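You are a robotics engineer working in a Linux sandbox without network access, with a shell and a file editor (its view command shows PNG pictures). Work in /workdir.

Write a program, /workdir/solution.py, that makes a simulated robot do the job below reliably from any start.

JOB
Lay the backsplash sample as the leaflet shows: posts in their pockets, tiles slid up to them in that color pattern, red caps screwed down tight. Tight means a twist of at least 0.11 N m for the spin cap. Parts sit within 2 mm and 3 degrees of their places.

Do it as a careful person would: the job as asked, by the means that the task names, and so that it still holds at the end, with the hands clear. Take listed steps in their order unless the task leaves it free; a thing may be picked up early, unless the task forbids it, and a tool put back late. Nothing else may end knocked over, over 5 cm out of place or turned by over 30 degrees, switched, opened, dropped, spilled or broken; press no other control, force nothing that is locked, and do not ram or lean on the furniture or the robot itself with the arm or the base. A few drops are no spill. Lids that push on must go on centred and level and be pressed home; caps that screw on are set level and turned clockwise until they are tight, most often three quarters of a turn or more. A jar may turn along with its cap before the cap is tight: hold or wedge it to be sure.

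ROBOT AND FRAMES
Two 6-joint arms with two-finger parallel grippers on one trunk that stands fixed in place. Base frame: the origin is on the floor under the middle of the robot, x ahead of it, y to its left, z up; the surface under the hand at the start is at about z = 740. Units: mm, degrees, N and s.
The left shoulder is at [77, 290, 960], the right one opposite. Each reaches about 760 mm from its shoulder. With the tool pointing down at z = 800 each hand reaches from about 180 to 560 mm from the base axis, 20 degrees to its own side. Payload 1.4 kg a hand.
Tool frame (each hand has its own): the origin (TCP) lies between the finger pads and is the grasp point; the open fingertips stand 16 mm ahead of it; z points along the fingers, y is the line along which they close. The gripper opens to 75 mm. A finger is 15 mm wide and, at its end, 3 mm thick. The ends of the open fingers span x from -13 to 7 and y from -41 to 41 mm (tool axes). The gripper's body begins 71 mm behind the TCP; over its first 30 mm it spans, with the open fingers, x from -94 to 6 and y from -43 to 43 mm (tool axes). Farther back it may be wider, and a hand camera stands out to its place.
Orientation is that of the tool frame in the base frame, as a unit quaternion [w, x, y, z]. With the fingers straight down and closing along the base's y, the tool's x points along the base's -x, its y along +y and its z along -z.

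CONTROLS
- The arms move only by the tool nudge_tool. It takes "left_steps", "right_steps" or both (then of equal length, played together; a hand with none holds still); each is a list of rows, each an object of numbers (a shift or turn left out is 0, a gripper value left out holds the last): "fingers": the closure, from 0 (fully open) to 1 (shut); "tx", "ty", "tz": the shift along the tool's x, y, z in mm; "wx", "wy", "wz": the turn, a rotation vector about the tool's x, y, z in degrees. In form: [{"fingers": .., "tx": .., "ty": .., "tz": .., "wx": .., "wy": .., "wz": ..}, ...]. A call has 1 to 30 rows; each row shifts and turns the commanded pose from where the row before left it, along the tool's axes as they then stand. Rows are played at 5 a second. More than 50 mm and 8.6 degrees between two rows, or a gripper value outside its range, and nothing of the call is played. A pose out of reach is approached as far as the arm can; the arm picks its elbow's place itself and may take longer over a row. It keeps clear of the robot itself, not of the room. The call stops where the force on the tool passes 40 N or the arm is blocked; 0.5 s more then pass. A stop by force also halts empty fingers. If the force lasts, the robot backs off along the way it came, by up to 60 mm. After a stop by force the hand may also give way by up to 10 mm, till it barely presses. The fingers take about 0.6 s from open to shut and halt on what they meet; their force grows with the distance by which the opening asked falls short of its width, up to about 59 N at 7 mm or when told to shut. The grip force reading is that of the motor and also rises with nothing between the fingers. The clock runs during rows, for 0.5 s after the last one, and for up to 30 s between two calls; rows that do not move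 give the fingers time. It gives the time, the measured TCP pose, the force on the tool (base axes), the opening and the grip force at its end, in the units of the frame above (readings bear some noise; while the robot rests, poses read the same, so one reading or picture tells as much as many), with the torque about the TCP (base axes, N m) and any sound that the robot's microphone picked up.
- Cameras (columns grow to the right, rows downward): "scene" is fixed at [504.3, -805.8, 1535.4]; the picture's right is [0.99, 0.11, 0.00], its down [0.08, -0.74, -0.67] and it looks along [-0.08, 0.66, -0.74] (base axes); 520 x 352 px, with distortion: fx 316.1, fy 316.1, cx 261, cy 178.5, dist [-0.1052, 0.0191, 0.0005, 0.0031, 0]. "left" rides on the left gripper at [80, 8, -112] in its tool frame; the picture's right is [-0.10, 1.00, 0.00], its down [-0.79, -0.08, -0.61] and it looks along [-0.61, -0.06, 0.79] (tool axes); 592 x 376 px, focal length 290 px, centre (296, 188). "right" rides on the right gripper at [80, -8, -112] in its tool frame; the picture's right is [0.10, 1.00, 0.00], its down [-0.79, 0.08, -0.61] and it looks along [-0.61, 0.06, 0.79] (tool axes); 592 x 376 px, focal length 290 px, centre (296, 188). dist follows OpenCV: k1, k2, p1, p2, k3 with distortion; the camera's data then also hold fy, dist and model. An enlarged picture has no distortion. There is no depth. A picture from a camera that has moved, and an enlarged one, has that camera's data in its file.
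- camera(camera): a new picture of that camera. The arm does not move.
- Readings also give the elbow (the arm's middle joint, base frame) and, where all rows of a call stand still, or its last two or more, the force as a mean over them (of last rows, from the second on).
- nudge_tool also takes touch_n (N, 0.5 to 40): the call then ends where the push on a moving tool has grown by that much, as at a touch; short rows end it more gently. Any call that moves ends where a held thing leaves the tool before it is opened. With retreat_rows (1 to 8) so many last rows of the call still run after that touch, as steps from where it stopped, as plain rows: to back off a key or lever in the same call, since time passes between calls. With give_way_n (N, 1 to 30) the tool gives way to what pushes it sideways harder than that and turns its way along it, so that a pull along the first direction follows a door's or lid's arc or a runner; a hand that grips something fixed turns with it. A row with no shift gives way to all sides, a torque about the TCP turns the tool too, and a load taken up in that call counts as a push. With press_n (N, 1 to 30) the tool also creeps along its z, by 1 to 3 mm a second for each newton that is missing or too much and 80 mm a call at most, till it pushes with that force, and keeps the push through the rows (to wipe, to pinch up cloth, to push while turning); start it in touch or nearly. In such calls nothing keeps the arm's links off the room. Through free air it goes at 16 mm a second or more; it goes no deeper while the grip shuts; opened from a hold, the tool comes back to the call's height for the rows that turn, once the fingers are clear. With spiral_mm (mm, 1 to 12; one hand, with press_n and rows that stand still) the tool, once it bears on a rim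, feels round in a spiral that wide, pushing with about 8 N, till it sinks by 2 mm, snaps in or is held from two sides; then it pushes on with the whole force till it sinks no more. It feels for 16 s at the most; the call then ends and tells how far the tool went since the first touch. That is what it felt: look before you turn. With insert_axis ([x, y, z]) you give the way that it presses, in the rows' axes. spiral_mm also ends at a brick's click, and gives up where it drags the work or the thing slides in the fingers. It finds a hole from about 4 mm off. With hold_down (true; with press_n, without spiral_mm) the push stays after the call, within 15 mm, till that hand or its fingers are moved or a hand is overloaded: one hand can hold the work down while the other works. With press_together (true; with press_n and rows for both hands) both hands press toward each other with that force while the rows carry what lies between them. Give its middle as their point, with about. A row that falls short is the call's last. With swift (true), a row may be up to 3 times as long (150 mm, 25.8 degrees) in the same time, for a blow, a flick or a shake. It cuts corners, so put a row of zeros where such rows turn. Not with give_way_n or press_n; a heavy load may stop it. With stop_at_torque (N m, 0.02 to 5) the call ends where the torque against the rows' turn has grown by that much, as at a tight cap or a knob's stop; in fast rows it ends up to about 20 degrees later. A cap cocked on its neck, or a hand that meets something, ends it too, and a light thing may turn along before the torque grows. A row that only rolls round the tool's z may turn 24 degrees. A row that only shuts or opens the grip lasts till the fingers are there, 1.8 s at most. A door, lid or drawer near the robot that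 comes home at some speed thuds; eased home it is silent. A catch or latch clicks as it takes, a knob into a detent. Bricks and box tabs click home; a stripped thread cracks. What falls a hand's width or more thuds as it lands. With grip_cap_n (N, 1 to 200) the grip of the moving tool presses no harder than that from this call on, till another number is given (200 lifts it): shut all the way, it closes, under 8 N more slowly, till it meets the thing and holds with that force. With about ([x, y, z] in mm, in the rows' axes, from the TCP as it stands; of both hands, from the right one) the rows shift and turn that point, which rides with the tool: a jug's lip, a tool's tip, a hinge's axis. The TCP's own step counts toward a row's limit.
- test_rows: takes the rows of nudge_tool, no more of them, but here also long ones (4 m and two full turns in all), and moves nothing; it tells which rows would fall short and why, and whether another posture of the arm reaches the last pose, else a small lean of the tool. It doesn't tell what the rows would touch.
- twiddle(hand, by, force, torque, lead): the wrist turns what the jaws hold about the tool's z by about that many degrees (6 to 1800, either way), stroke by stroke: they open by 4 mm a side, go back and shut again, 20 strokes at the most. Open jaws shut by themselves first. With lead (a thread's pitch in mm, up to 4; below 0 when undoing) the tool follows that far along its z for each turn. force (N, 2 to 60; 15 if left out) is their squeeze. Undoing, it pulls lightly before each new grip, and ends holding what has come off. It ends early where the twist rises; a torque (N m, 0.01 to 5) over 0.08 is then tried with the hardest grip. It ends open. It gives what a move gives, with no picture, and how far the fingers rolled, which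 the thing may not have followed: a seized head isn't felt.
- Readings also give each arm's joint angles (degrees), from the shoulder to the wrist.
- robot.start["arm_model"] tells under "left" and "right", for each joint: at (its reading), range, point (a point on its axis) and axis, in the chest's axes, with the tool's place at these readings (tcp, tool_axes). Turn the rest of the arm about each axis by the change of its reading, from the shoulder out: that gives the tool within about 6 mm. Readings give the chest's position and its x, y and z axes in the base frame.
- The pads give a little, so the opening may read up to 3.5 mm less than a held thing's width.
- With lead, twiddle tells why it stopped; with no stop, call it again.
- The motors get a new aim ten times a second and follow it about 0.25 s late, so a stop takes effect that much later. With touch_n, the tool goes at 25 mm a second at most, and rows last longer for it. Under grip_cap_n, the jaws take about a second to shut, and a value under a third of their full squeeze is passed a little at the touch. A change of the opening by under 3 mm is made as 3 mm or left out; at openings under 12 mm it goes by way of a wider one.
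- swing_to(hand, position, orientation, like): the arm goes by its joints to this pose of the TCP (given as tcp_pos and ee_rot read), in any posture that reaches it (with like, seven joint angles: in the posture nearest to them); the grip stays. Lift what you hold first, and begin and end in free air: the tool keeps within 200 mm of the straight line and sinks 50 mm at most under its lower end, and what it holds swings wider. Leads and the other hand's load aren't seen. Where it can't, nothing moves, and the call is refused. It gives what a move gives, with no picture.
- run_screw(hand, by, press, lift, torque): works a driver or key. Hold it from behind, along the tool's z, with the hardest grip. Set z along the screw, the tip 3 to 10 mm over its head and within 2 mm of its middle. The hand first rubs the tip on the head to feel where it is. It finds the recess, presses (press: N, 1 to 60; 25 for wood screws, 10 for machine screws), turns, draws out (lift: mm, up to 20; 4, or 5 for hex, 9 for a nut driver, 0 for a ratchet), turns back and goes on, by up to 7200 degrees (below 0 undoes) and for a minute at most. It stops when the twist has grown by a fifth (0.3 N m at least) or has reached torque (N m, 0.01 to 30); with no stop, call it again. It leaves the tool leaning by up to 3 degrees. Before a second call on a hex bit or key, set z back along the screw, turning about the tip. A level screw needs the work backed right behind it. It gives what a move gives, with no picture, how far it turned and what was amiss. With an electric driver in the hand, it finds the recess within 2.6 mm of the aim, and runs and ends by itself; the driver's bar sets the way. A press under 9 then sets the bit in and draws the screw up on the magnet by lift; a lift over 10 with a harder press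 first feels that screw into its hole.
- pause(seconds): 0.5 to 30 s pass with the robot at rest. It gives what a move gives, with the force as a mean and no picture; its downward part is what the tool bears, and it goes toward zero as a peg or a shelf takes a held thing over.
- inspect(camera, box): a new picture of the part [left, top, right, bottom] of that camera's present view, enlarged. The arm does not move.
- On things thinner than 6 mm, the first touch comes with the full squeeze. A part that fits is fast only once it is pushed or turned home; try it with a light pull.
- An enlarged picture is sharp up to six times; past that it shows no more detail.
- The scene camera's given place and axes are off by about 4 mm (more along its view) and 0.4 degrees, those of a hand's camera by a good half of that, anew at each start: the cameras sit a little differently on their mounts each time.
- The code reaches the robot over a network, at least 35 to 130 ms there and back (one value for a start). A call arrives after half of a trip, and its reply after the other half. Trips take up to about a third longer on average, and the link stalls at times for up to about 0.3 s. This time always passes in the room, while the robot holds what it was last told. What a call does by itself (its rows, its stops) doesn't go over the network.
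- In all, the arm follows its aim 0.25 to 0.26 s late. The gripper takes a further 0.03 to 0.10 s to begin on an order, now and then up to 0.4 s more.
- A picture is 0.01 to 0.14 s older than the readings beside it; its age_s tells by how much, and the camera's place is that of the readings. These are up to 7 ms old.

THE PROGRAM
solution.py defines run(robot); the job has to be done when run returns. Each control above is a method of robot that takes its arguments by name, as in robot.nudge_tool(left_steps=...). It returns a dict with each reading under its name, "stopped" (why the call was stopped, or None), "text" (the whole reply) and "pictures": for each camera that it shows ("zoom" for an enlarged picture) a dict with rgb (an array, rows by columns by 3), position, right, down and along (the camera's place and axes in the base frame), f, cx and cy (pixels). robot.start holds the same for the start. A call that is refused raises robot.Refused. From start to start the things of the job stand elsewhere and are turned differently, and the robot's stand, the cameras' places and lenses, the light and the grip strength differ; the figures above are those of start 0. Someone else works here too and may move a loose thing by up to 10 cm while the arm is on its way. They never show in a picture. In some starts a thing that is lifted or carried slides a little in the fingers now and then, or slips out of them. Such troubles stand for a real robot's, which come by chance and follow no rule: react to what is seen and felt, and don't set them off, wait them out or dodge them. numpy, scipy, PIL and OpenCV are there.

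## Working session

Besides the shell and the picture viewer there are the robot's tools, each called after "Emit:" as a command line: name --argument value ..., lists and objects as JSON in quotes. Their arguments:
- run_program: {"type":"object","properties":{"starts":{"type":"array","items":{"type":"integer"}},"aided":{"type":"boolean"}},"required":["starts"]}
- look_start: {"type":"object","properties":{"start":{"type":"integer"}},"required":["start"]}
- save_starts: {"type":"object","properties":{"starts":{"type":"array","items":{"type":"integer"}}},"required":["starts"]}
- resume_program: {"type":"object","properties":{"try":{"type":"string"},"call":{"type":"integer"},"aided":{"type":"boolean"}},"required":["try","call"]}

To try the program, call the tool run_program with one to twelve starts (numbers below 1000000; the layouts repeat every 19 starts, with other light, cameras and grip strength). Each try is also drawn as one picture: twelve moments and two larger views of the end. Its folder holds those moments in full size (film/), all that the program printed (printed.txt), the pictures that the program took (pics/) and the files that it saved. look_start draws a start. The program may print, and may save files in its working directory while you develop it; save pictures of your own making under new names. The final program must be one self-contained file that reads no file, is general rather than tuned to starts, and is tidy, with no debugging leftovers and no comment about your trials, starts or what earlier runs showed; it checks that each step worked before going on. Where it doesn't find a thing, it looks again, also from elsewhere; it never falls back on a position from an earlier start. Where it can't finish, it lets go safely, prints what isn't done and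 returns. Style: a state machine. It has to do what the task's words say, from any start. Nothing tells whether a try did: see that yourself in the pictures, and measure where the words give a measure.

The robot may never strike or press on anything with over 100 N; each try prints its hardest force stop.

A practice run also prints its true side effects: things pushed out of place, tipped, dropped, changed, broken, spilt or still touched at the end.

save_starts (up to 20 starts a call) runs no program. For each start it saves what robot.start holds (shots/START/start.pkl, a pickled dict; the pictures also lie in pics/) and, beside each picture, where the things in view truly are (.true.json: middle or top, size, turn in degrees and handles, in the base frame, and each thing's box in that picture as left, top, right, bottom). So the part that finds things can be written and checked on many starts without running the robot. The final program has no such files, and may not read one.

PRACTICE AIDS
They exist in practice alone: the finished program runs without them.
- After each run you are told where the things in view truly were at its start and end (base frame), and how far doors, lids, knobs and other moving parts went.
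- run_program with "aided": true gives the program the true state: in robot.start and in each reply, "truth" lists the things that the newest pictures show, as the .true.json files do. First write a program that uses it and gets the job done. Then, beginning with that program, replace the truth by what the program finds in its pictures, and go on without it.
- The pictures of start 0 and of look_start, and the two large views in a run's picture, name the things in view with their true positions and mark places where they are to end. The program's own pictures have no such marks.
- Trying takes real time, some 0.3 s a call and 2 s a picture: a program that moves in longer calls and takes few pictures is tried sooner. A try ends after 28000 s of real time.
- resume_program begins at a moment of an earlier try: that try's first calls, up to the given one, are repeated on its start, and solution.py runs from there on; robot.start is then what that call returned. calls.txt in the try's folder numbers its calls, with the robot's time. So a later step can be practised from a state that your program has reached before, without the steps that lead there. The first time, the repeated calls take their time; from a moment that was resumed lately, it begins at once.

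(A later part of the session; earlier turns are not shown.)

```bash
cd /workdir && cat parts/c_vision.py
```

```text
# ---------------------------------------------------------------- pictures

class View:
    """A picture from a hand's camera, with the readings that go with it."""

    def __init__(self, picture, arm):
        self.rgb = np.asarray(picture['rgb'], np.float32)
        self.f, self.centre = picture['f'], np.array([picture['cx'], picture['cy']])
        self.arm, self.q, self.gap = arm, arm.q.copy(), arm.gap

    @property
    def tool(self):
        return self.arm.true_pose(self.q)

    @property
    def camera(self):
        return self.tool @ self.arm.mount

    def project(self, points):
        """Pixels for points in the camera's frame."""
        return self.centre + self.f * points[..., :2] / np.maximum(points[..., 2:], 5.)

    def sample(self, image, pixels, outside=0):
        x, y = np.float32(pixels[..., 0] - 0.5), np.float32(pixels[..., 1] - 0.5)
        return cv2.remap(image, x, y, cv2.INTER_LINEAR, borderMode=cv2.BORDER_CONSTANT, borderValue=outside)

    def shade(self, solids, margin):
        """A mask of the pixels that these solids (in the camera's frame) hide, grown by a margin in mm."""
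        mask = np.zeros(self.rgb.shape[:2], np.uint8)
        for solid in solids:
            if solid[:, 2].min() > 5:
                hull = cv2.convexHull(np.int32(np.clip(self.project(solid), -9000, 9000)))
                cv2.fillConvexPoly(mask, hull, 255)
                cv2.polylines(mask, [hull], True, 255, int(np.clip(2 * margin * self.f / solid[:, 2].max(), 1, 80)))
        return mask

    def hidden(self, solids=(), margin=1.5):
        """A mask of what the gripper and these solids (in the base frame) hide."""
        from_tool, from_base = inv(self.arm.mount), inv(self.camera)
        return self.shade([apply(from_tool, s) for s in gripper_solids(self.gap)]
                          + [apply(from_base, s) for s in solids], margin)


def trace(contour, T, view, spacing):
    """Points along a contour, as seen with the thing at T in the camera's frame, and their outward normals."""
    ring = contour.vertices
    if contour.form == 'solid':
        ring = ring[cv2.convexHull(np.float32(view.project(apply(T, ring))), clockwise=True, returnPoints=False).ravel()]
    if contour.form in ('solid', 'face'):
        ring = np.r_[ring, ring[:1]]
    sides = np.diff(ring, axis=0)
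    lengths = norm(sides)
    ends = np.cumsum(lengths)
    along = np.arange(spacing / 2, ends[-1], spacing * (2 if ends[-1] > 600 else 1))
    index = np.searchsorted(ends, along)
    left = ends[index] - along
    keep = (lengths[index] < 10) | (np.minimum(left, lengths[index] - left) > 1.5)
    index, left = index[keep], left[keep]
    tangents = sides[index] / lengths[index, None]
    points = ring[index + 1] - tangents * left[:, None]
    step = view.project(apply(T, points + 0.1 * tangents)) - view.project(apply(T, points))
    return points, np.c_[-step[:, 1], step[:, 0]] / (norm(step)[:, None] + 1e-9)


def match(shape, T, view, mask, reach):
    """Searches across each contour, within reach (mm). Gives points, normals, found pixels and strengths."""
    rows = []
    for number, contour in enumerate(shape.contours):
        points, normals = trace(contour, T, view, shape.spacing)
        seen = apply(T, points)
        pixels = view.project(seen)
        covers = [c.vertices for c in shape.contours if c.form == 'solid' and c is not contour]
        covers = covers if contour.form == 'solid' else shape.solids[1:] if contour.wall else []
        blind = mask | view.shade([apply(T, c) for c in covers], 1.) if covers else mask
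        free = (view.sample(blind, pixels[None], 255)[0] == 0) & (seen[:, 2] > 30) if len(points) else []
        if not np.any(free):
            continue
        points, normals, seen, pixels = points[free], normals[free], seen[free], pixels[free]
        scale = view.f / np.median(seen[:, 2])
        blur = max(0.7, 0.3 * scale)
        pad = 3 * blur + scale * (4 if contour.form == 'ridge' else contour.wall)
        offsets = np.arange(-np.ceil(reach * scale + pad), np.ceil(reach * scale + pad) + 0.1, 0.5)
        rays = pixels[:, None] + offsets[:, None] * normals[:, None]
        tone = contour.tone(view.sample(view.rgb, rays))
        blocked = view.sample(blind, rays, 255) > 0
        if contour.form == 'ridge':
            width = max(1.6 * scale, 1.)
            score = 2.5 * (gaussian_filter1d(tone, 1.5 * width, axis=1) - gaussian_filter1d(tone, 4 * width, axis=1))
        else:
            score = -5 * blur * gaussian_filter1d(tone, 2 * blur, axis=1, order=1)
        score[cv2.dilate(np.uint8(blocked), np.ones((1, 2 * int(2 * blur) + 1))) > 0] = 0
        if contour.wall:
            drop = ((view.project(apply(T, points - contour.wall * UP)) - pixels) * normals).sum(1)
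            lower = np.minimum(np.arange(len(offsets)) + np.int32(2 * np.maximum(drop, 0))[:, None], len(offsets) - 1)
            score = np.sqrt(np.maximum(score, 0) + 0.003)
            score = (0.6 * score + 0.4 * np.take_along_axis(score, lower, 1)) ** 2
        near = np.exp(-0.5 * (offsets / (reach * scale)) ** 2) * (abs(offsets) <= 1.2 * reach * scale + 1)
        peak = np.pad((score[:, 1:-1] >= score[:, :-2]) & (score[:, 1:-1] > score[:, 2:]), ((0, 0), (1, 1)))
        best = np.clip((score * near * peak).argmax(1), 1, len(offsets) - 2)
        a, b, c = (score[np.arange(len(best)), best + k] for k in (-1, 0, 1))
        found = offsets[best] + 0.25 * np.clip((a - c) / np.minimum(a - 2 * b + c, -1e-9), -1, 1)
        strength = np.clip(b / 0.12, 0, 1) * (b > 0.04) * (near[best] > 0)
        rows.append(np.c_[points, normals, pixels + found[:, None] * normals, strength, np.full(len(b), number)])
    return np.concatenate(rows) if rows else np.zeros((0, 9))


@dataclass
class Fit:
    """A measured pose. Support is the share of the contour in sight that agrees with it, length that part in mm."""
    pose: np.ndarray
    support: float
    length: float
    information: np.ndarray
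    surprise: float = 0.

    def good(self, support=0.6, length=40.):
        return self.support >= support and self.length >= length

    def doubt(self):
        """The standard deviations of the pose, along and about its own axes."""
        return np.sqrt(np.diag(np.linalg.inv(self.information)))


def fit(shape, views, guess, spread, reaches=(6, 3, 1.5, 1), covers=(), masks=None):
    """Moves a shape from the guess, which is good to this spread in its own axes, onto its edges in the pictures."""
    masks = masks or [view.hidden(covers) for view in views]
    cameras = [inv(view.camera) for view in views]
    prior = np.diag(1 / np.square(np.asarray(spread, float)))
    pose, information, agree = guess, prior, np.zeros(0)
    for reach in reaches:
        found = [match(shape, C @ pose, view, mask, reach) for C, view, mask in zip(cameras, views, masks)]
        if sum(len(m) for m in found) < 6:
            return Fit(guess, 0., 0., prior)
        for slack in (0.5, 0.3, 0.2, 0.15):
            information, gradient, agree = prior.copy(), prior @ twist(inv(guess) @ pose), []
            for C, view, m in zip(cameras, views, found):
                T = C @ pose
                seen = apply(T, m[:, :3])
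                depth = seen[:, 2]
                miss = ((view.project(seen) - m[:, 5:7]) * m[:, 3:5]).sum(1) * depth / view.f
                pull = np.c_[m[:, 3:5], -(m[:, 3:5] * seen[:, :2]).sum(1) / depth] @ T[:3, :3]
                J = np.c_[pull, np.radians(np.cross(m[:, :3], pull))]
                noise = np.hypot(0.25, 0.6 * depth / view.f)
                weight = m[:, 7] / noise ** 2 / 2 / (1 + (miss / np.maximum(slack * reach, 0.7 * noise)) ** 2)
                information += J.T @ (J * weight[:, None])
                gradient += J.T @ (miss * weight)
                agree.append((m[:, 7] > 0) & (abs(miss) < 1.5 * noise))
            pose = pose @ untwist(-np.linalg.solve(information, gradient))
            agree = np.concatenate(agree)
    off = twist(inv(guess) @ pose)
    return Fit(pose, agree.mean(), agree.sum() * shape.spacing / len(views), information, np.sqrt(off @ prior @ off))


# ---------------------------------------------------------------- finding things

WORK_AREA = ((130., 760.), (-790., 560.))


class Plan:
    """A picture laid out flat at a height, as seen from above: rows run along y, columns along x."""

    def __init__(self, view, z, step=1., covers=(), radius=430.):
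        self.step, self.z, self.eye = step, z, view.camera[:3, 3]
        axes = [np.arange(max(low, c - radius), max(min(high, c + radius), low + 9), step)
                for (low, high), c in zip(WORK_AREA, self.eye)]
        self.origin = np.array([axes[0][0], axes[1][0]])
        x, y = np.meshgrid(*axes)
        seen = apply(inv(view.camera), np.dstack([x, y, np.full(x.shape, z)]))
        pixels = view.project(seen)
        self.rgb = view.sample(cv2.GaussianBlur(view.rgb, (0, 0), 0.6), pixels)
        self.valid = (view.sample(view.hidden(covers), pixels, 255) == 0) & (seen[..., 2] > 30)
        self.valid[[0, -1]] = self.valid[:, [0, -1]] = False
        self.rim = cv2.dilate(np.uint8(~self.valid), np.ones((5, 5))) > 0

    def blobs(self, mask, opening):
        """Rectangles round the patches of a mask: pose, length, width, fill, and the share of outline cut off."""
        kernel = cv2.getStructuringElement(cv2.MORPH_ELLIPSE, (opening, opening))
        mask = cv2.morphologyEx(np.uint8(mask & self.valid), cv2.MORPH_OPEN, kernel)
        for outline in cv2.findContours(mask, cv2.RETR_EXTERNAL, cv2.CHAIN_APPROX_NONE)[0]:
            if 60 < len(outline) < 600:
                centre, (a, b), angle = cv2.minAreaRect(outline)
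                pose = flat(*(self.origin + self.step * np.array(centre)), self.z, angle + 90 * (b > a))
                cut = self.rim[outline[:, 0, 1], outline[:, 0, 0]].mean()
                yield pose, max(a, b) * self.step, min(a, b) * self.step, cv2.contourArea(outline) / (a * b + 1), cut

    def masks(self, kind):
        rgb = self.rgb
        if kind == 'cap':
            return [(share(rgb, (1, -2, 1)) > level) & (rgb[..., 0] > 1.6 * rgb[..., 2]) for level in (0.19, 0.25)]
        if 'green' in kind:
            tint = np.minimum(share(rgb, (-1, 1, 0)), share(rgb, (0, 1, -1)) + 0.01)
            return [tint > level for level in (0.012, 0.03, 0.06)]
        if 'blue' in kind:
            tint = np.minimum(share(rgb, (-0.5, 0, 0.5)), share(rgb, (0, -1, 1)))
            return [tint > level for level in (0.02, 0.05, 0.09)]
        warmth = share(rgb, (1, 0, -1))
        plain = (share(rgb, (-1, 1, 0)) < 0.035) & (warmth > -0.08)
        return [plain & (warmth < limit) & (rgb[..., 2] > level)
                for limit, levels in ((0.1, (45, 70, 95, 120, 145, 165, 185, 200, 215)), (0.06, (45, 95)), (0.03, (45, 95)))
                for level in levels]

    def guesses(self, kind):
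        """Rough poses of the patches that have a thing's colour and size."""
        length, width = sorted(SHAPES[kind].size, reverse=True)
        found = []
        for mask in self.masks(kind):
            for pose, a, b, fill, cut in self.blobs(mask, 13 if kind == 'post' else 7):
                if kind == 'cap':
                    fits = 27 < b < 52 and a < 85 and fill > 0.6
                elif kind == 'post':
                    fits = 22 < b < 48 and 30 < a < 62 and fill > 0.7
                else:
                    fits = 0.85 < a / length < 1.2 and 0.8 < b / width < 1.3 and fill > 0.62
                if fits and cut < 0.3:
                    found.append((cut - fill + abs(a / length - 1) + abs(b / width - 1), pose))
        kept = []
        for _, pose in sorted(found, key=lambda f: f[0]):
            if all(apart(pose, other) > 15 for other in kept):
                kept.append(pose)
        return kept


def board_guesses(view, covers=()):
    """Rough poses of the board, from the pattern of its yellow ribs on grey."""
    plan = Plan(view, BOARD_TOP + 2, 1.5, covers)
    tone = np.float32(yellow(plan.rgb))
    around = cv2.morphologyEx(tone, cv2.MORPH_OPEN, np.ones((7, 7)))
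    ribs = np.float32((tone - around > 0.15) & (cv2.dilate(around, np.ones((7, 7))) < 0.25) & ~plan.rim)
    if ribs.sum() < 60:
        return []
    grey = np.float32(((abs(around) < 0.25) - 1.) * plan.valid)
    small = [cv2.resize(image, None, fx=1 / 3, fy=1 / 3, interpolation=cv2.INTER_AREA) for image in (ribs, grey)]
    step, half = 4.5, 48
    near = cv2.GaussianBlur(small[0], (0, 0), 1.)
    best = []
    for yaw in range(0, 360, 4):
        lines, area = np.zeros((2, 2 * half + 1, 2 * half + 1), np.float32)
        spot = lambda points: np.int32(np.round(apply(turn(z=yaw), points)[:, :2] / step + half))
        cv2.polylines(lines, [spot(c.vertices) for c in SHAPES['board'].contours if c.form == 'ridge'], False, 1)
        cv2.fillConvexPoly(area, spot(rectangle(350, 180, 0)), 1)
        score = (cv2.filter2D(near, -1, lines, borderType=cv2.BORDER_CONSTANT)
                 + 0.015 * cv2.filter2D(small[1], -1, area, borderType=cv2.BORDER_CONSTANT))
        _, top, _, place = cv2.minMaxLoc(score)
        best.append((top, flat(*(plan.origin + step * np.array(place) + 1.5), BOARD_TOP, yaw)))
    top, pose = max(best, key=lambda b: b[0])
    return [pose, pose @ turn(z=180)] if top > 3 else []


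def find_board(view, covers=()):
    """The board in one picture, whichever way it lies, or None."""
    fits = [fit(SHAPES['board'], [view], guess, (15, 15, 12, 4, 4, 4), (14, 10, 6, 3, 2), covers)
            for guess in board_guesses(view, covers)]
    fits.sort(key=lambda f: -f.support)
    if fits and fits[0].good(0.7, 450) and fits[0].support > fits[1].support + 0.04:
        return fits[0]
    return None


def refine(kind, views, rough, height, covers=(), slack=1.):
    """Fits a loose thing that stands upright near a rough pose, with its underside at about this height."""
    pose = levelled(rough, height)
    if kind.endswith('tile'):
        return fit(SHAPES[kind], views, pose, (10, 10, 4 * slack, 1.5 * slack, 1.5 * slack, 8), (8, 4, 2, 1.5), covers)
    spread = (10, 10, 4 * slack, 10, 10, 20)
    starts = [pose @ turn(z=90), pose] if kind == 'post' else [pose]
    fits = [fit(SHAPES[kind], views, start, spread, (8, 6, 4, 2.5, 1.5, 1), covers) for start in starts]
    return max(fits, key=lambda f: f.support - 0.04 * f.surprise ** 2)


def find_parts(view, kinds, covers=(), slack=1.):
    """The loose things of these kinds that a picture shows, as pairs of kind and fit."""
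    found, plans = [], {}
    for kind in kinds:
        underside, level = {'post': (744., 747.), 'cap': (744., 757.)}.get(kind, (BOARD_TOP, BOARD_TOP + 7))
        if level not in plans:
            plans[level] = Plan(view, level, covers=covers)
        for rough in plans[level].guesses(kind):
            result = refine(kind, [view], rough, underside, covers, slack)
            if result.good(0.6, 0.9 * sum(SHAPES[kind].size)) and result.surprise < 4:
                found.append((kind, result))
    return found
```

```bash
cd /workdir && cat parts/d_robot.py parts/z_dev.py
```

```text
# ---------------------------------------------------------------- the robot

FULL_GAP = 75.
ROW_SHIFT, ROW_TURN, MAX_ROWS = 48., 8.3, 30
FRICTION = np.array([0.25, 0.7, 0.5, 0.4, 0.45, 0.45])
STIFFNESS = np.array([80., 80., 80., 10., 10., 10.])
MID_POSTURE = np.array([0., 35., 90., 50., 0., 0.])


class Setback(Exception):
    """A step did not go as planned."""


def read_pose(reply, hand):
    w, x, y, z = reply[hand + '_ee_rot']
    return frame(Rotation.from_quat([x, y, z, w]).as_matrix(), reply[hand + '_tcp_pos'])


def camera_pose(picture):
    U, _, V = np.linalg.svd(np.array([picture['right'], picture['down'], picture['along']]).T)
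    return frame(U @ V, picture['position'])


def joint_error(q, terms):
    """How far the joints truly stand from their readings: an offset and a slope for each, and the wrist's sag."""
    error = terms[:6] + terms[6:12] * np.radians(q - MID_POSTURE)
    error[3] += terms[12] * np.radians(q[1] + q[2] + q[3] - 180)
    return error


class Calibration:
    """A Kalman filter over both arms' joint errors and the board's place, fed with pictures of the board."""
    TERMS = {'left': slice(0, 13), 'right': slice(13, 26)}
    VIEW_NOISE = np.diag([0.8, 0.8, 0.8, 0.25, 0.25, 0.2]) ** 2

    def __init__(self):
        mean = np.r_[np.zeros(6), -0.5, -0.5, -0.5, 0., -2., 0., -1.5]
        spread = np.r_[1., 1.5, 1.5, 2., 2., 2.5, np.full(7, 0.8)]
        self.state = np.r_[mean, mean, np.zeros(3)]
        self.covariance = np.diag(np.r_[spread, spread, np.zeros(3)] ** 2)
        self.knows_board = False

    @property
    def board(self):
        return flat(*self.state[26:28], BOARD_TOP, self.state[28])

    def update(self, view, result):
        seen = view.arm.mount @ inv(view.camera) @ result.pose
        moved = apart(result.pose, self.board) > 40 or abs(wrap(yaw_of(result.pose) - self.state[28])) > 12
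        if not self.knows_board or moved or not self.correct(view, seen, result, 60):
            self.state[26:] = *result.pose[:2, 3], yaw_of(result.pose)
            self.covariance[26:] = self.covariance[:, 26:] = 0
            self.covariance[26:, 26:] = np.diag([50., 50., 10.]) ** 2
            self.knows_board = self.correct(view, seen, result, np.inf)

    def correct(self, view, seen, result, gate):
        def miss(x):
            tool = forward(view.arm.hand, view.q + joint_error(view.q, x[self.TERMS[view.arm.hand]]))
            return twist(inv(flat(*x[26:28], BOARD_TOP, x[28])) @ tool @ seen)

        P = self.covariance + np.diag(np.r_[np.zeros(26), 0.3, 0.3, 0.1] ** 2)
        x = self.state
        for _ in range(3):
            r = miss(x)
            H = np.array([(miss(x + 0.01 * e) - r) / 0.01 for e in np.eye(len(x))]).T
            S = H @ P @ H.T + np.linalg.inv(result.information) + self.VIEW_NOISE
            innovation = -r - H @ (self.state - x)
            gain = P @ H.T @ np.linalg.inv(S)
            x = self.state + gain @ innovation
        if innovation @ np.linalg.solve(S, innovation) > gate:
            return False
        self.state, self.covariance = x, P - gain @ S @ gain.T
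        return True


def rows_between(A, B):
    """The rows of nudge_tool that lead straight from one commanded pose to another."""
    way, spin = B[:3, 3] - A[:3, 3], rotvec(A[:3, :3].T @ B[:3, :3])
    count = int(max(1, np.ceil(norm(way) / ROW_SHIFT), np.ceil(norm(spin) / ROW_TURN)))
    poses = [frame(A[:3, :3] @ rot(*spin * s), A[:3, 3] + way * s) for s in np.linspace(0, 1, count + 1)]
    return [dict(zip(('tx', 'ty', 'tz', 'wx', 'wy', 'wz'), map(float, twist(inv(P) @ Q))))
            for P, Q in zip(poses, poses[1:])]


class Arm:
    """One arm. Poses given to it and taken from it are true ones, as far as the calibration knows."""

    def __init__(self, robot, hand, calibration):
        self.robot, self.hand, self.calibration = robot, hand, calibration
        self.read(robot.start)
        self.aim = read_pose(robot.start, hand)
        self.mount = inv(self.aim) @ camera_pose(robot.start['pictures'][hand])
        self.lag = {1: FRICTION.copy(), -1: -FRICTION}

    def read(self, reply):
        self.reply = reply
        q = inverse(self.hand, read_pose(reply, self.hand))
        if q is None:
            j, s = reply[self.hand + '_joint angles'], SIDE[self.hand]
            q = np.array([-s * j[0], j[1], j[3], j[4], s * (j[5] - 90), s * j[6]])
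        self.q, self.gap = q, reply[self.hand + '_finger_gap']

    def error(self, q):
        return joint_error(q, self.calibration.state[Calibration.TERMS[self.hand]])

    def true_pose(self, q):
        return forward(self.hand, q + self.error(q))

    @property
    def pose(self):
        return self.true_pose(self.q)

    def joints_for(self, T, margin=0.):
        """The joint readings at which the tool is truly at T, or None where they pass the joints' ranges."""
        q = inverse(self.hand, T)
        if q is None:
            return None
        q = q - self.error(q - self.error(q))
        return q if np.all(q > JOINT_LOW + margin) and np.all(q < JOINT_HIGH - margin) else None

    def needed(self, T):
        q = self.joints_for(T)
        if q is None:
            raise Setback(f'a pose is out of the {self.hand} arm\'s reach')
        return q

    def raised(self, T, z):
        """T brought up to this height, and drawn toward the shoulder if the reach asks for it."""
        inward = arm_root(self.hand) - T[:3, 3]
        inward[2] = 0
        for pull in range(0, 120, 4):
            higher = shift(*(UP * max(z - T[2, 3], 0) + inward * pull / norm(inward))) @ T
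            if self.joints_for(higher) is not None:
                return higher
        raise Setback(f'the {self.hand} arm finds no way up')

    # -- moving

    def send(self, rows, **options):
        for first in range(0, len(rows), MAX_ROWS):
            self.read(self.robot.nudge_tool(**{self.hand + '_steps': rows[first:first + MAX_ROWS]}, **options))
            if self.reply['stopped']:
                self.aim = None
                return False
        return True

    def play(self, path, gap=None, rest=1, **options):
        """Commands these joint angles in turn, with the fingers at this gap."""
        rows = []
        for q in path:
            goal = forward(self.hand, q)
            rows += rows_between(self.aim, goal)
            self.aim = goal
        rows += [{'tx': 0.}] * rest
        if gap is not None:
            rows[0] = dict(rows[0], fingers=float(np.clip(1 - gap / FULL_GAP, 0, 1)))
        if not self.send(rows, **options):
            self.aim = read_pose(self.reply, self.hand)
            raise Setback(f'the {self.hand} arm was stopped: {self.reply["stopped"]}')

    def lead(self, way):
        """How far ahead the command has to lie for the joints to go this way against their friction."""
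        moves = abs(way) > np.array([0.04, 0.04, 0.04, 0.1, 0.1, 0.1])
        return np.where(moves, np.where(way > 0, self.lag[1], self.lag[-1]), (self.lag[1] + self.lag[-1]) / 2)

    def glide(self, poses, step=15., gap=None, learn=True, **options):
        """Goes through these poses on straight lines, so many mm a row."""
        path, here, q = [], self.pose, self.q
        for goal in poses:
            change = twist(inv(here) @ goal)
            count = int(max(1, np.ceil(norm(change[:3]) / step), np.ceil(norm(change[3:]) / min(step / 3, 7))))
            for s in np.arange(1, count + 1) / count:
                before, q = q, self.needed(here @ untwist(s * change))
                path.append(q + self.lead(q - before))
            here = goal
        start = self.q
        self.play(path, gap, **options)
        if learn:
            for sign in (1, -1):
                moved = (sign * (self.q - start) > 0.3) & (sign * (q - before) > 0.1)
                felt = np.clip(sign * (path[-1] - self.q), 0, 2.5 * FRICTION) * sign
                self.lag[sign] += 0.5 * moved * (felt - self.lag[sign])

    def miss(self, T, point=(0., 0., 10.)):
        """How far the fingertips are from where T puts them, and the turn that is left, in base axes."""
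        here = self.pose
        return np.r_[apply(T, point) - apply(here, point), rotvec(T[:3, :3] @ here[:3, :3].T)]

    def reach(self, T, tolerance=1., tries=4, step=15., gap=None):
        for _ in range(tries):
            self.glide([T], step, gap)
            miss, gap = self.miss(T), None
            if norm(miss[:3]) < tolerance and norm(miss[3:]) < 0.5 * tolerance:
                break

    def travel(self, T, height, gap=None, speed=1.):
        """Goes up to this height, across by the joints, and down to T."""
        ends = [self.needed(self.raised(pose, height)) for pose in (self.pose, T)]
        way = twist(inv(self.true_pose(ends[0])) @ self.true_pose(ends[1]))
        rows = max(norm(way[:3]) / 40, abs(ends[1] - ends[0]).max() / 7) / speed
        count = int(np.ceil(rows)) + 1
        ease = lambda s: s - 0.5 * np.sin(2 * np.pi * s) / (2 * np.pi) * min(1, 4 / count)
        poses = [self.raised(self.true_pose(ends[0] + ease(k / count) * (ends[1] - ends[0])), height)
                 for k in range(count + 1)]
        path, q = [], self.q
        up, down = poses[0][2, 3] - self.pose[2, 3], poses[-1][2, 3] - T[2, 3]
        rise = [self.raised(self.pose, z) for z in np.arange(self.pose[2, 3] + 15, poses[0][2, 3], 25)]
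        sink = [self.raised(T, z) for z in np.arange(T[2, 3], poses[-1][2, 3] - 1, 25)[::-1]]
        for pose in rise + poses[:1] * int(up > 1) + poses + sink + [T] * int(down <= 1):
            before, q = q, self.needed(pose)
            path.append(q + self.lead(q - before))
        self.play(path, gap)

    def fingers(self, gap, force=200., rest=1):
        self.play([], gap, rest, grip_cap_n=float(force))

    # -- seeing

    def look(self):
        return View(self.robot.camera(camera=self.hand)['pictures'][self.hand], self)

    def zoom(self, points, margin=5.):
        """An enlarged picture that holds these points."""
        picture = self.robot.start['pictures'][self.hand]
        size = np.array(picture['rgb'].shape[1::-1], float)
        seen = apply(inv(self.pose @ self.mount), points)
        pixels = np.clip((picture['cx'], picture['cy']) + picture['f'] * seen[:, :2] / np.maximum(seen[:, 2:], 30), 0, size)
        extent = np.ptp(pixels, axis=0) + 2 * margin * picture['f'] / max(seen[:, 2].mean(), 30)
        half = size / 2 * np.clip((extent / size).max(), 0.18, 0.95)
        middle = np.clip((pixels.min(0) + pixels.max(0)) / 2, half, size - half)
        box = [int(round(v)) for v in (*(middle - half), *(middle + half))]
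        return View(self.robot.inspect(camera=self.hand, box=box)['pictures']['zoom'], self)

    def find_mount(self, view):
        """Finds how the camera sits on the hand, from the outline of the open fingers."""
        result = fit(finger_shape(view.gap), [view], view.tool, (2.5, 2.5, 2.5, 0.25, 0.25, 0.25), (7, 4, 2, 1),
                     masks=[np.zeros(view.rgb.shape[:2], np.uint8)])
        if result.good(0.75, 150):
            self.mount = inv(result.pose) @ view.camera
        return result.good(0.75, 150)


# ---- development harness
import pickle, os, sys, time, traceback
np.set_printoptions(precision=1, suppress=True, linewidth=200)
class Spy:
    def __init__(s, robot):
        s.robot = robot; s.start = robot.start; s.Refused = robot.Refused; s.log = []; s.t = robot.start.get('t', 0); s.n = 0
    def __getattr__(s, name):
        if name.startswith('__'): raise AttributeError(name)
        def f(**k):
            r = getattr(s.robot, name)(**k); s.n += 1; s.t = r.get('t', s.t)
            s.log.append(dict(n=s.n, name=name, args=k, r={a: b for a, b in r.items() if a != 'pictures'}))
            return r
        return f
FITS = []
_fit = fit
def fit(shape, views, guess, spread, reaches=(6, 3, 1.5, 1), covers=(), masks=None):
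    r = _fit(shape, views, guess, spread, reaches, covers, masks)
    kind = [k for k, v in SHAPES.items() if v is shape]
    FITS.append(dict(kind=kind[0] if kind else None, shape=None if kind else shape, guess=guess, spread=spread, reaches=reaches, covers=list(covers), res=r.__dict__,
                     views=[dict(n=v.n, hand=v.arm.hand, q=v.q, gap=v.gap, tool=v.tool, mount=v.arm.mount.copy(), f=v.f) for v in views]))
    if FITS[-1]['shape'] is not None: FITS[-1]['shape'] = None
    return r
_view_init = View.__init__
def _vi(self, picture, arm):
    _view_init(self, picture, arm); self.n = SPY.n
    cv2.imwrite('v%03d.png' % self.n if self.n else 'v000%s.png' % arm.hand, np.asarray(picture['rgb'])[:, :, ::-1])
    VIEWS[self.n] = dict(f=self.f, centre=self.centre, hand=arm.hand, q=self.q, gap=self.gap, tool=self.tool, mount=arm.mount.copy())
View.__init__ = _vi
VIEWS = {}; MOVES = []
_glide = Arm.glide
def _gl(self, poses, *a, **k):
    q0 = self.q; _glide(self, poses, *a, **k)
    MOVES.append(dict(n=SPY.n, hand=self.hand, q0=q0, q=self.q, goal=self.joints_for(poses[-1]), cmd=inverse(self.hand, self.aim), miss=self.miss(poses[-1]), learn=k.get('learn', True)))
Arm.glide = _gl
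def say(*a): print('[%d %.0fs]' % (SPY.n, SPY.t), *['%.2f' % x if isinstance(x, float) else x for x in a])
def plain(x):
    import dataclasses
    return x
def dump():
    pickle.dump(dict(log=SPY.log, fits=FITS, views=VIEWS, moves=MOVES), open('log.pkl', 'wb'))
_run = run
def run(robot):
    global SPY
    SPY = Spy(robot)
    try: _run(SPY)
    except Exception: traceback.print_exc(file=sys.stdout)
    finally: dump()
```

```bash
cd /workdir && cat src/xlib.py src/x1.py src/x2.py src/x3.py; cat tmp/off.py tmp/lay.py tmp/ov.py
```

```text
def corners(kind, pose): return apply(pose, np.concatenate(SHAPES[kind].solids))
def solids(kind, pose): return [apply(pose, s) for s in SHAPES[kind].solids]
def rel(A, B): return twist(inv(A) @ B)
def observe(arm, kind, near):
    v = arm.look()
    c = min(find_parts(v, [kind], slack=1.5), key=lambda c: apart(c[1].pose, near))[1]
    z = arm.zoom(corners(kind, c.pose))
    f = fit(SHAPES[kind], [z], c.pose, (6, 6, 6, 6, 6, 6) if kind in ('post', 'cap') else (6, 6, 6, 1, 1, 6), (2.5, 1.5, 1))
    say('seen', kind, f.pose[:3, 3], yaw_of(f.pose), tilt_of(f.pose), f.support)
    if kind == 'cap': return f.pose @ turn(z=yaw_of(near) - yaw_of(f.pose))
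    return f.pose if abs(wrap(yaw_of(f.pose) - yaw_of(near))) < 90 else f.pose @ turn(z=180)
def in_hand(arm, kind, G, spread=(3, 0.3, 3, 0.5, 5, 5)):
    z = arm.zoom(corners(kind, arm.pose @ inv(G)))
    f = fit(SHAPES[kind], [z], arm.pose @ inv(G), (3, 3, 3, 3, 3, 3), (4, 2.5, 1.5, 1))
    say('in hand', kind, rel(arm.pose @ inv(G), f.pose), f.support, f.length, f.doubt())
    return inv(f.pose) @ arm.pose
def pick(arm, kind, pose, G, gap, force):
    arm.travel(shift(z=40) @ pose @ G, 845, gap)
    pose = observe(arm, kind, pose)
    arm.reach(shift(z=25) @ pose @ G, 1.5, 2)
    pose = observe(arm, kind, pose)
    arm.reach(pose @ G, 1., 4); say('at grasp', arm.miss(pose @ G))
    arm.fingers(0, force, 6); say('gap', arm.gap, arm.reply[arm.hand + '_finger_force'], arm.miss(pose @ G))
    G = inv(pose) @ arm.pose
    arm.glide([shift(z=45) @ arm.pose]); say('gap', arm.gap)
    return in_hand(arm, kind, G)
def board_here(arm, cal, covers, guess=None):
    v = arm.look()
    f = fit(SHAPES['board'], [v], cal.board, (6, 6, 6, 2, 2, 2), (8, 4, 2, 1), covers)
    say('board', rel(cal.board, f.pose), f.support, f.length, f.doubt())
    if f.good(.7, 250): cal.update(v, f)
    B = fit(SHAPES['board'], [v], cal.board, (3, 3, 3, .5, .5, .5), (3, 1.5, 1), covers).pose
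    return B

def corners(kind, pose): return apply(pose, np.concatenate(SHAPES[kind].solids))
def solids(kind, pose): return [apply(pose, s) for s in SHAPES[kind].solids]
def rel(A, B): return twist(inv(A) @ B)
def observe(arm, kind, near):
    v = arm.look()
    c = min(find_parts(v, [kind], slack=1.5), key=lambda c: apart(c[1].pose, near))[1]
    z = arm.zoom(corners(kind, c.pose))
    f = fit(SHAPES[kind], [z], c.pose, (6, 6, 6, 6, 6, 6) if kind in ('post', 'cap') else (6, 6, 6, 1, 1, 6), (2.5, 1.5, 1))
    say('seen', kind, f.pose[:3, 3], yaw_of(f.pose), tilt_of(f.pose), f.support)
    if kind == 'cap': return f.pose @ turn(z=yaw_of(near) - yaw_of(f.pose))
    return f.pose if abs(wrap(yaw_of(f.pose) - yaw_of(near))) < 90 else f.pose @ turn(z=180)
def in_hand(arm, kind, G, spread=(3, 0.3, 3, 0.5, 5, 5)):
    z = arm.zoom(corners(kind, arm.pose @ inv(G)))
    f = fit(SHAPES[kind], [z], arm.pose @ inv(G), (3, 3, 3, 3, 3, 3), (4, 2.5, 1.5, 1))
    say('in hand', kind, rel(arm.pose @ inv(G), f.pose), f.support, f.length, f.doubt())
    return inv(f.pose) @ arm.pose
def pick(arm, kind, pose, G, gap, force):
    arm.travel(shift(z=40) @ pose @ G, 845, gap)
    pose = observe(arm, kind, pose)
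    arm.reach(shift(z=25) @ pose @ G, 1.5, 2)
    pose = observe(arm, kind, pose)
    arm.reach(pose @ G, 1., 4); say('at grasp', arm.miss(pose @ G))
    arm.fingers(0, force, 6); say('gap', arm.gap, arm.reply[arm.hand + '_finger_force'], arm.miss(pose @ G))
    G = inv(pose) @ arm.pose
    arm.glide([shift(z=45) @ arm.pose]); say('gap', arm.gap)
    return in_hand(arm, kind, G)
def board_here(arm, cal, covers, guess=None):
    v = arm.look()
    f = fit(SHAPES['board'], [v], cal.board, (6, 6, 6, 2, 2, 2), (8, 4, 2, 1), covers)
    say('board', rel(cal.board, f.pose), f.support, f.length, f.doubt())
    if f.good(.7, 250): cal.update(v, f)
    B = fit(SHAPES['board'], [v], cal.board, (3, 3, 3, .5, .5, .5), (3, 1.5, 1), covers).pose
    return B
def run(robot):
    cal = Calibration(); arms = {h: Arm(robot, h, cal) for h in SIDE}; R = arms['right']; L = arms['left']
    for h, a in arms.items(): say(a.find_mount(View(robot.start['pictures'][h], a)), a.mount[:3, 3])
    L.travel(tool_pose((250, 420, 960), 20), 950, 0)
    seen = []
    for p in ((290, -480), (290, -330), (290, -190), (400, -150)):
        R.travel(tool_pose((*p, 960), 0, 5), 950, 0); v = R.look(); seen.append(v)
        f = find_board(v)
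        if f: cal.update(v, f)
    found = [c for v in seen for c in find_parts(v, [k for k in SHAPES if k != 'board'], slack=1.5) if c[1].support > .85 and c[1].pose[1, 3] < cal.board[1, 3] - 150]
    best = {k: max([c[1] for c in found if c[0] == k], key=lambda f: f.support).pose for k in {c[0] for c in found}}
    say({k: p[:3, 3] for k, p in best.items()})
    # post
    sx = 1 if apply(cal.board, (PITCH, 0, 0))[1] < cal.board[1, 3] else -1
    opts = []
    for spin in range(0, 360, 10):
        G = tool_pose((0, 0, 25), spin) @ shift(3, 0, -6)
        for flip in (0, 180):
            qa, qb = R.joints_for(best['post'] @ G), R.joints_for(cal.board @ flat(sx * PITCH, 0, 0, flip) @ G)
            if qa is not None and qb is not None: opts.append((abs(qa[5]) + abs(qb[5]) * 1.1, spin, flip))
    _, spin, flip = min(opts)
    G = pick(R, 'post', best['post'], tool_pose((0, 0, 25), spin) @ shift(3, 0, -6), 35, 20)
    def target(dx, dy, dz, t=5): return shift(sx * PITCH + dx, dy, dz) @ shift(17, 22, 0) @ turn(-t, t, 0) @ shift(-17, -22, 0) @ turn(z=flip)
    R.travel(cal.board @ target(-2, -2, 14) @ G, 845)
    G = in_hand(R, 'post', G)
    B = board_here(R, cal, solids('post', R.pose @ inv(G)))
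    R.reach(B @ target(-2, -2, 4) @ G, 1., 4); say('hover', rel(B @ target(-2, -2, 4), R.pose @ inv(G)))
    B = board_here(R, cal, solids('post', R.pose @ inv(G))); say('hover', rel(B @ target(-2, -2, 4), R.pose @ inv(G)))
    for t in (target(-2, -2, -6), target(2, 2, -7), target(6, 6, -7), target(5, 5, -7, 1)):
        R.glide([B @ t @ G], 4, learn=False); say('ins', rel(B @ target(0, 0, 0, 0), R.pose @ inv(G)), R.reply['right_wrist_force'])
    G = in_hand(R, 'post', G); say('ins', rel(B @ target(0, 0, 0, 0), R.pose @ inv(G)))
    R.play([R.q]); R.fingers(30); R.glide([shift(z=40) @ R.pose])
    B = board_here(R, cal, solids('post', B @ target(0, 0, -3.5, 0)))
    P = B @ target(0, 0, -3.5, 0); z = R.zoom(corners('post', P))
    f = fit(SHAPES['post'], [z], P, (3, 3, 3, 5, 5, 5), (3, 1.5, 1)); say('post', rel(P, f.pose), f.support)
    say(robot.test_rows(right_steps=[{'tx': 0.}])['text'][:600]); say(R.aim[:3, 3])
    T = R.aim; q = Rotation.from_matrix(T[:3, :3]).as_quat()
    r = robot.swing_to(hand='right', position=[float(x) for x in T[:3, 3] + (0, 0, 20)], orientation=[float(x) for x in (q[3], *q[:3])]); say(r['t'], r['right_tcp_pos'], r['text'][:200])
    pickle.dump(dict(cal=(cal.state, cal.covariance), best=best, mount=R.mount, lag=R.lag, aim=shift(z=20) @ T, sx=sx), open('state.pkl', 'wb')); say(R.lag)
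import pickle
def lay(R, cal, kind, pose, x, row, done):
    s = -1 if x > 0 else 1
    opts = []
    for gy in (0, 180):
        G = tool_pose((0, 0, 17.8), gy) @ shift(10 if 'long' in kind else 0, 0, 0)
        for flip in (0, 180):
            qa, qb = R.joints_for(pose @ G), R.joints_for(cal.board @ flat(x, row * 48, 0, flip) @ G)
            if qa is not None and qb is not None: opts.append((abs(qa[5]) + abs(qb[5]) * 1.1, gy, flip))
    _, gy, flip = min(opts)
    G = pick(R, kind, pose, tool_pose((0, 0, 17.8), gy) @ shift(10 if 'long' in kind else 0, 0, 0), 66, 40)
    h = SHAPES[kind].size[0] / 2; t0 = 3 if h > 50 else 5
    def target(dx, dz, t=t0): return shift(x + s * dx, row * 48.4, dz) @ shift(s * h, 0, 0) @ turn(y=s * t) @ shift(-s * h, 0, 0) @ turn(z=flip)
    R.travel(cal.board @ target(-2.5, 18) @ G, 845)
    G = in_hand(R, kind, G)
    B = board_here(R, cal, done + solids(kind, R.pose @ inv(G)))
    R.reach(B @ target(-2.5, 8) @ G, 1., 4)
    B = board_here(R, cal, done + solids(kind, R.pose @ inv(G))); say('hover', rel(B @ target(-2.5, 8), R.pose @ inv(G)))
    for t in (target(-2.5, -3), target(5, -3), target(5, -3, 0)):
        R.glide([B @ t @ G], 4, learn=False); say('ins', rel(B @ shift(x, row * 48.4), R.pose @ inv(G) @ turn(z=flip)), R.reply['right_wrist_force'])
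    R.play([R.q]); R.fingers(60); R.glide([shift(z=35) @ R.pose])
    def check(P):
        B = board_here(R, cal, done + solids(kind, cal.board @ P)); z = R.zoom(corners(kind, B @ P))
        f = fit(SHAPES[kind], [z], B @ P, (3, 3, 3, 3, 3, 3), (5, 3, 1.5, 1), done); say('tile', rel(B @ P, f.pose), f.support, f.doubt()); return B
    B = check(shift(x, row * 48.4))
    yaw = gy + flip
    def push(y, z): return B @ tool_pose((x, row * y, z + FINGERTIP), yaw)
    R.glide([push(87, 16)], 15, gap=0); R.reach(push(85, 2.5), 1., 3); say('push', R.miss(push(85, 2.5)))
    R.glide([push(45, 2.5)], 6, learn=False); say('pushed', rel(B, R.pose)[:3], R.reply['right_wrist_force'])
    R.glide([push(62, 4), push(62, 40)], 10, gap=0); R.glide([push(30, 45)], gap=70)
    check(shift(x, row * 26.4))
    done += solids(kind, cal.board @ shift(x, row * 26.4))
def run(robot):
    n = 0 if abs(robot.start['right_tcp_pos'][0] - 416) < 10 else 12
    S = pickle.load(open(f'/workdir/runs/010_start{n}/state.pkl', 'rb'))
    cal = Calibration(); cal.state, cal.covariance = S['cal']; cal.knows_board = True
    R = Arm.__new__(Arm); R.robot, R.hand, R.calibration = robot, 'right', cal; R.read(robot.start); R.aim = S['aim']; R.mount = S['mount']; R.lag = S['lag']
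    robot.start = dict(robot.start, pictures=robot.camera(camera='right')['pictures'])
    best, sx = S['best'], S['sx']
    done = solids('post', cal.board @ shift(sx * PITCH, 0, -3.5))
    lay(R, cal, 'green long tile', best['green long tile'], sx * PITCH, 1, done)
    lay(R, cal, 'blue half tile', best['blue half tile'], sx * 114.6, -1, done)
    best['cap'] = best['cap'] @ turn(z=-yaw_of(best['cap']))
    G = pick(R, 'cap', best['cap'], tool_pose((0, 0, 26), 0), 50, 30)
    T = flat(*apply(cal.board, (sx * PITCH, 0, 40)), 0)
    R.travel(T @ G, 870); G = in_hand(R, 'cap', G)
    B = board_here(R, cal, done + solids('cap', R.pose @ inv(G)))
    pickle.dump(dict(cal=(cal.state, cal.covariance), best=best, mount=R.mount, lag=R.lag, aim=R.aim, sx=sx, G=G, B=B, done=done), open('state.pkl', 'wb'))
import pickle
def run(robot):
    S = pickle.load(open(f'/workdir/runs/011_start0/state.pkl', 'rb'))
    cal = Calibration(); cal.state, cal.covariance = S['cal']; cal.knows_board = True
    R = Arm.__new__(Arm); R.robot, R.hand, R.calibration = robot, 'right', cal; R.read(robot.start); R.aim = S['aim']; R.mount = S['mount']; R.lag = S['lag']
    robot.start = dict(robot.start, pictures=robot.camera(camera='right')['pictures'])
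    G, B, sx, done = S['G'], S['B'], S['sx'], S['done']
    P = flat(*apply(B, (sx * PITCH + .7, 0, 0)), yaw_of(R.pose @ inv(G)))
    def st(n): say(n, rel(P, R.pose @ inv(G)), R.reply['right_wrist_force'], R.reply['right_moment'], R.gap, R.reply['stopped'])
    R.reach(P @ shift(z=35) @ G, .7, 4); st('hover')
    for z in (29, 24, 18, 12, 6):
        R.glide([P @ shift(z=z) @ G], 3, learn=False); st(z)
    R.look(); robot.inspect(camera='scene', box=[190, 130, 290, 230])
    for k in range(4):
        r = robot.twiddle(hand='right', by=360, force=15, torque=0.25, lead=3); R.read(r); st('tw'); print(r['text'][r['text'].find('chest axes'):][60:400], r['t'], {k: v for k, v in r.items() if 'left' not in k and 'right' not in k and k not in ('text', 'pictures') and 'chest' not in k})
        z = R.zoom(corners('cap', P @ shift(z=14)))
        f = max((fit(SHAPES['cap'], [z], P @ shift(z=h), (3, 3, 5, 3, 3, 3), (4, 2.5, 1.5, 1)) for h in (8, 14, 20, 26)), key=lambda f: f.support); say('cap', rel(P, f.pose), f.support)
import sys,json,glob,pickle,os
sys.path.insert(0,'/workdir')
from mont import mont
for p in ('a_geom','b_shapes','c_vision','d_robot'): exec(open(f'/workdir/parts/{p}.py').read())
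np.set_printoptions(precision=2,suppress=True,linewidth=190)
def reading_pose(r,h):
    q=r[h+'_ee_rot']; return frame(Rotation.from_quat([q[1],q[2],q[3],q[0]]).as_matrix(),r[h+'_tcp_pos'])
def loadpic(f):
    j=json.load(open(f[:-3]+'json'));j['rgb']=cv2.imread(f)[:,:,::-1].copy()
    R=np.array([j['right'],j['down'],j['along']]).T;U,_,V=np.linalg.svd(R)
    j['T']=frame(U@V,j['position']);return j
class FakeArm:
    def __init__(s,h,cal=None): s.hand=h;s.cal=cal;s.mount=None
    def true_pose(s,q): return forward(s.hand,q+(joint_error(q,s.cal.state[s.cal.TERMS[s.hand]]) if s.cal else 0))
def oldrun(run):
    log=pickle.load(open(run+'/log.pkl','rb'));cal=Calibration();arms={h:FakeArm(h,cal) for h in SIDE};views=[];truth={}
    files=[f for f in sorted(glob.glob(run+'/pics/*.png')) if '/000_' not in f];k=0
    for l in log:
        for t in l['r'].get('truth',[]): truth[(t['name'],tuple(t['centre']))]=t
        if 'left_tcp_pos' in l['r']: r=l['r']
        if l['name'] in('camera','inspect'):
            f=files[k];k+=1;h=l['args']['camera']
            if h=='scene': continue
            j=loadpic(f);a=arms[h];a.q=inverse(h,reading_pose(r,h));a.gap=r[h+'_finger_gap']
            if a.mount is None: a.mount=inv(reading_pose(r,h))@j['T']
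            v=View(j,a);v.file=f;v.given=inv(reading_pose(r,h))@j['T'];views.append(v)
    return arms,views,list(truth.values())
def draw(view,items,im=None,mask=True):
    if im is None:
        im=np.uint8(view.rgb[:,:,::-1]).copy()
        if mask: cv2.drawContours(im,cv2.findContours(view.hidden(),cv2.RETR_LIST,cv2.CHAIN_APPROX_NONE)[0],-1,(255,0,255),1)
    for kind,f in items:
        sh=SHAPES[kind];T=inv(view.camera)@f.pose
        for c in sh.contours:
            P,n=trace(c,T,view,sh.spacing*1.3);S=apply(T,P)
            for u in view.project(S[S[:,2]>30]):
                if 0<=u[0]<im.shape[1] and 0<=u[1]<im.shape[0]: im[int(u[1]):int(u[1])+1+(view.f>400),int(u[0]):int(u[0])+1+(view.f>400)]=(0,0,255) if kind!="cap" else (255,255,0)
        u=view.project(T[:3,3]);cv2.putText(im,'%s %.2f'%(kind[:7],f.support),(int(u[0])-20,int(u[1])),0,.4,(0,0,0),1)
    return im
def startview(run,h,arm):
    st=pickle.load(open(run+'/start.pkl','rb')) if os.path.exists(run+'/start.pkl') else pickle.load(open('/workdir/shots/0/start.pkl','rb'))
    j=loadpic(f'{run}/pics/000_{h}.png');T=reading_pose(st,h);arm.q=inverse(h,T);arm.gap=st[h+'_finger_gap'];arm.mount=inv(T)@j['T'];arm.mount[:3,3]=(80,8*SIDE[h],-112)
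    v=View(j,arm);f=fit(finger_shape(v.gap),[v],v.tool,(2,2,2,.25,.25,.25),(6,4,2,1),masks=[np.zeros((376,592),np.uint8)])
    arm.mount=inv(f.pose)@v.camera;return f
class Frozen:
    def __init__(s,d): s.d=d;s.hand=d['hand'];s.mount=d['mount'];s.q=d['q'];s.gap=d['gap']
    def true_pose(s,q): return s.d['tool']
def getlog(run): return pickle.load(open(f'/workdir/runs/{run}/log.pkl','rb'))
def getview(run,n,L=None,d=None):
    L=L or getlog(run);v=L['views'][n]
    return View(dict(rgb=cv2.imread(f'/workdir/runs/{run}/v{n:03d}.png')[:,:,::-1].copy(),f=v['f'],cx=v['centre'][0],cy=v['centre'][1]),Frozen(d or v))
def overlay(run,n,L=None,last=2):
    L=L or getlog(run);F=[f for f in L['fits'] if f['kind'] and any(v['n']==n for v in f['views'])];im=None
    best={}
    for f in F: best[(f['kind'],tuple(np.round(f['res']['pose'][:2,3]/25)))]=f
    for f in best.values():
        v=getview(run,n,L,[v for v in f['views'] if v['n']==n][0]);im=draw(v,[(f['kind'],Fit(**f['res']))],im)
    if im is None: im=draw(getview(run,n,L),[])
    cv2.putText(im,f'{run[4:]} {n}',(4,14),0,.5,(0,255,255),1);return im
import sys,json
sys.path.insert(0,'/workdir/src')
from kin0 import *
def layout(s):
    seen={}
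    for c in ['scene','left','right']:
        for t in json.load(open(f'/workdir/shots/{s}/pics/000_{c}.true.json'))['things']:
            if any(w in t['name'] for w in ['tile','leveling','spin cap']): seen[(t['name'],tuple(t['centre']))]=t
    return list(seen.values())
def margin(h,T):
    q=ik(h,T)
    if q is None: return -99
    lo=LO.copy();lo[2]=22
    return min((q-lo).min(),(HI-q).min())
from off import *
out=[];run=None
for a in sys.argv[3:]:
    if 'start' in a: run=a;L=getlog(run)
    else:
        r=[int(x) for x in a.split('-')]
        out+=[overlay(run,n,L) for n in range(r[0],r[-1]+1) if n in L['views']]
mont(out,'/workdir/tmp/m.png',int(sys.argv[1]),float(sys.argv[2]))
```

View /workdir/start0/pics/000_scene.png

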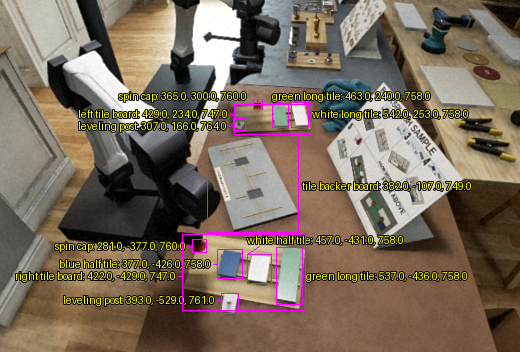

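```bash
cd /workdir && cat runs/012_start0/printed.txt; tail -20 runs/012_start0/calls.txt | cut -c1-300; ls runs/012_start0 runs/012_start0/film; ls tmp/leaf.png
```

```text
[5 144s] hover [ 0.5 -0.3 34.7  0.1 -0.  -0.1] [-3.2, -1.0, 0.5] [0.02, 0.01, 0.03] 26.40 None
[6 146s] 29 [ 1.4  1.4 31.5  0.2 -0.5  0. ] [1.3, 0.0, 1.3] [0.0, -0.01, -0.01] 26.40 None
[7 147s] 24 [ 0.5  0.5 29.7  0.2 -0.4 -0.1] [0.9, 1.0, 3.2] [0.02, 0.01, -0.04] 26.40 None
[8 148s] 18 [ 0.1  0.2 25.8  0.2 -0.4 -0.1] [0.0, -0.7, 2.6] [-0.03, 0.06, 0.04] 26.40 None
[9 150s] 12 [ 0.   0.5 17.   0.2 -0.3 -0.1] [-1.1, -0.1, 3.7] [0.03, -0.01, 0.0] 26.40 None
[10 152s] 6 [ 0.3  0.2 16.6  0.2 -0.3 -0.1] [-3.0, -1.2, 6.3] [0.02, -0.05, -0.01] 26.40 None
[13 189s] tw [  1.4  -1.3  13.9  -0.5   0.3 -86.7] [2.1, 0.2, -0.1] [-0.04, 0.01, -0.01] 27.00 the arm has no room for the strokes
0]]
fingers rolled: 92.0
strokes: 4
stopped: the arm has no room for the strokes 188.9 {'stopped': 'the arm has no room for the strokes', 't': 188.9, 'fingers rolled': 92.0, 'strokes': 4}
[14 189s] cap [ 1.2  0.8 17.1 -1.3  0.3 -0.5] 0.87
[15 215s] tw [  1.2   0.5  14.4  -0.    0.6 -76.8] [4.7, 2.0, -0.2] [-0.01, 0.0, 0.04] 26.40 the arm has no room for the strokes
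0]]
fingers rolled: 5.0
strokes: 3
stopped: the arm has no room for the strokes 215.2 {'stopped': 'the arm has no room for the strokes', 't': 215.2, 'fingers rolled': 5.0, 'strokes': 3}
[16 215s] cap [ 1.4 -0.6 17.2 -1.1  0.1 -0.6] 0.86
[17 241s] tw [ -0.3   3.1  14.5   0.4   0.4 -84.2] [2.7, 1.5, 0.5] [-0.01, 0.03, 0.03] 26.70 the arm has no room for the strokes
0]]
fingers rolled: 4.0
strokes: 3
stopped: the arm has no room for the strokes 240.6 {'stopped': 'the arm has no room for the strokes', 't': 240.6, 'fingers rolled': 4.0, 'strokes': 3}
[18 241s] cap [ 0.1 -0.8 17.5 -1.4 -0.2  0.4] 0.83
[19 267s] tw [  0.4   4.6  14.1   0.8   0.5 -83.9] [4.3, 2.3, -0.2] [-0.07, 0.08, 0.05] 26.70 the arm has no room for the strokes
0]]
fingers rolled: 35.0
strokes: 3
stopped: the arm has no room for the strokes 266.9 {'stopped': 'the arm has no room for the strokes', 't': 266.9, 'fingers rolled': 35.0, 'strokes': 3}
[20 267s] cap [ 0.9 -0.  17.1 -1.5 -0.5  0.3] 0.88
127 140.5 s camera
128 141.5 s nudge_tool
129 142.5 s nudge_tool
130 143.4 s nudge_tool
131 144.4 s nudge_tool
132 145.5 s nudge_tool
133 146.9 s nudge_tool
134 148.4 s nudge_tool
135 150.2 s nudge_tool
136 151.8 s nudge_tool
137 151.8 s camera
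138 151.9 s inspect
139 188.9 s twiddle
140 188.9 s inspect
141 215.2 s twiddle
142 215.2 s inspect
143 240.6 s twiddle
144 240.6 s inspect
145 266.9 s twiddle
146 266.9 s inspect
runs/012_start0:
calls.txt
film
film.png
log.pkl
pics
printed.txt
solution.py
v011.png
v014.png
v016.png
v018.png
v020.png

runs/012_start0/film:
00_48s.png
01_62s.png
02_73s.png
03_79s.png
04_93s.png
05_105s.png
06_118s.png
07_135s.png
08_152s.png
09_189s.png
10_241s.png
11_267s.png
tmp/leaf.png
```

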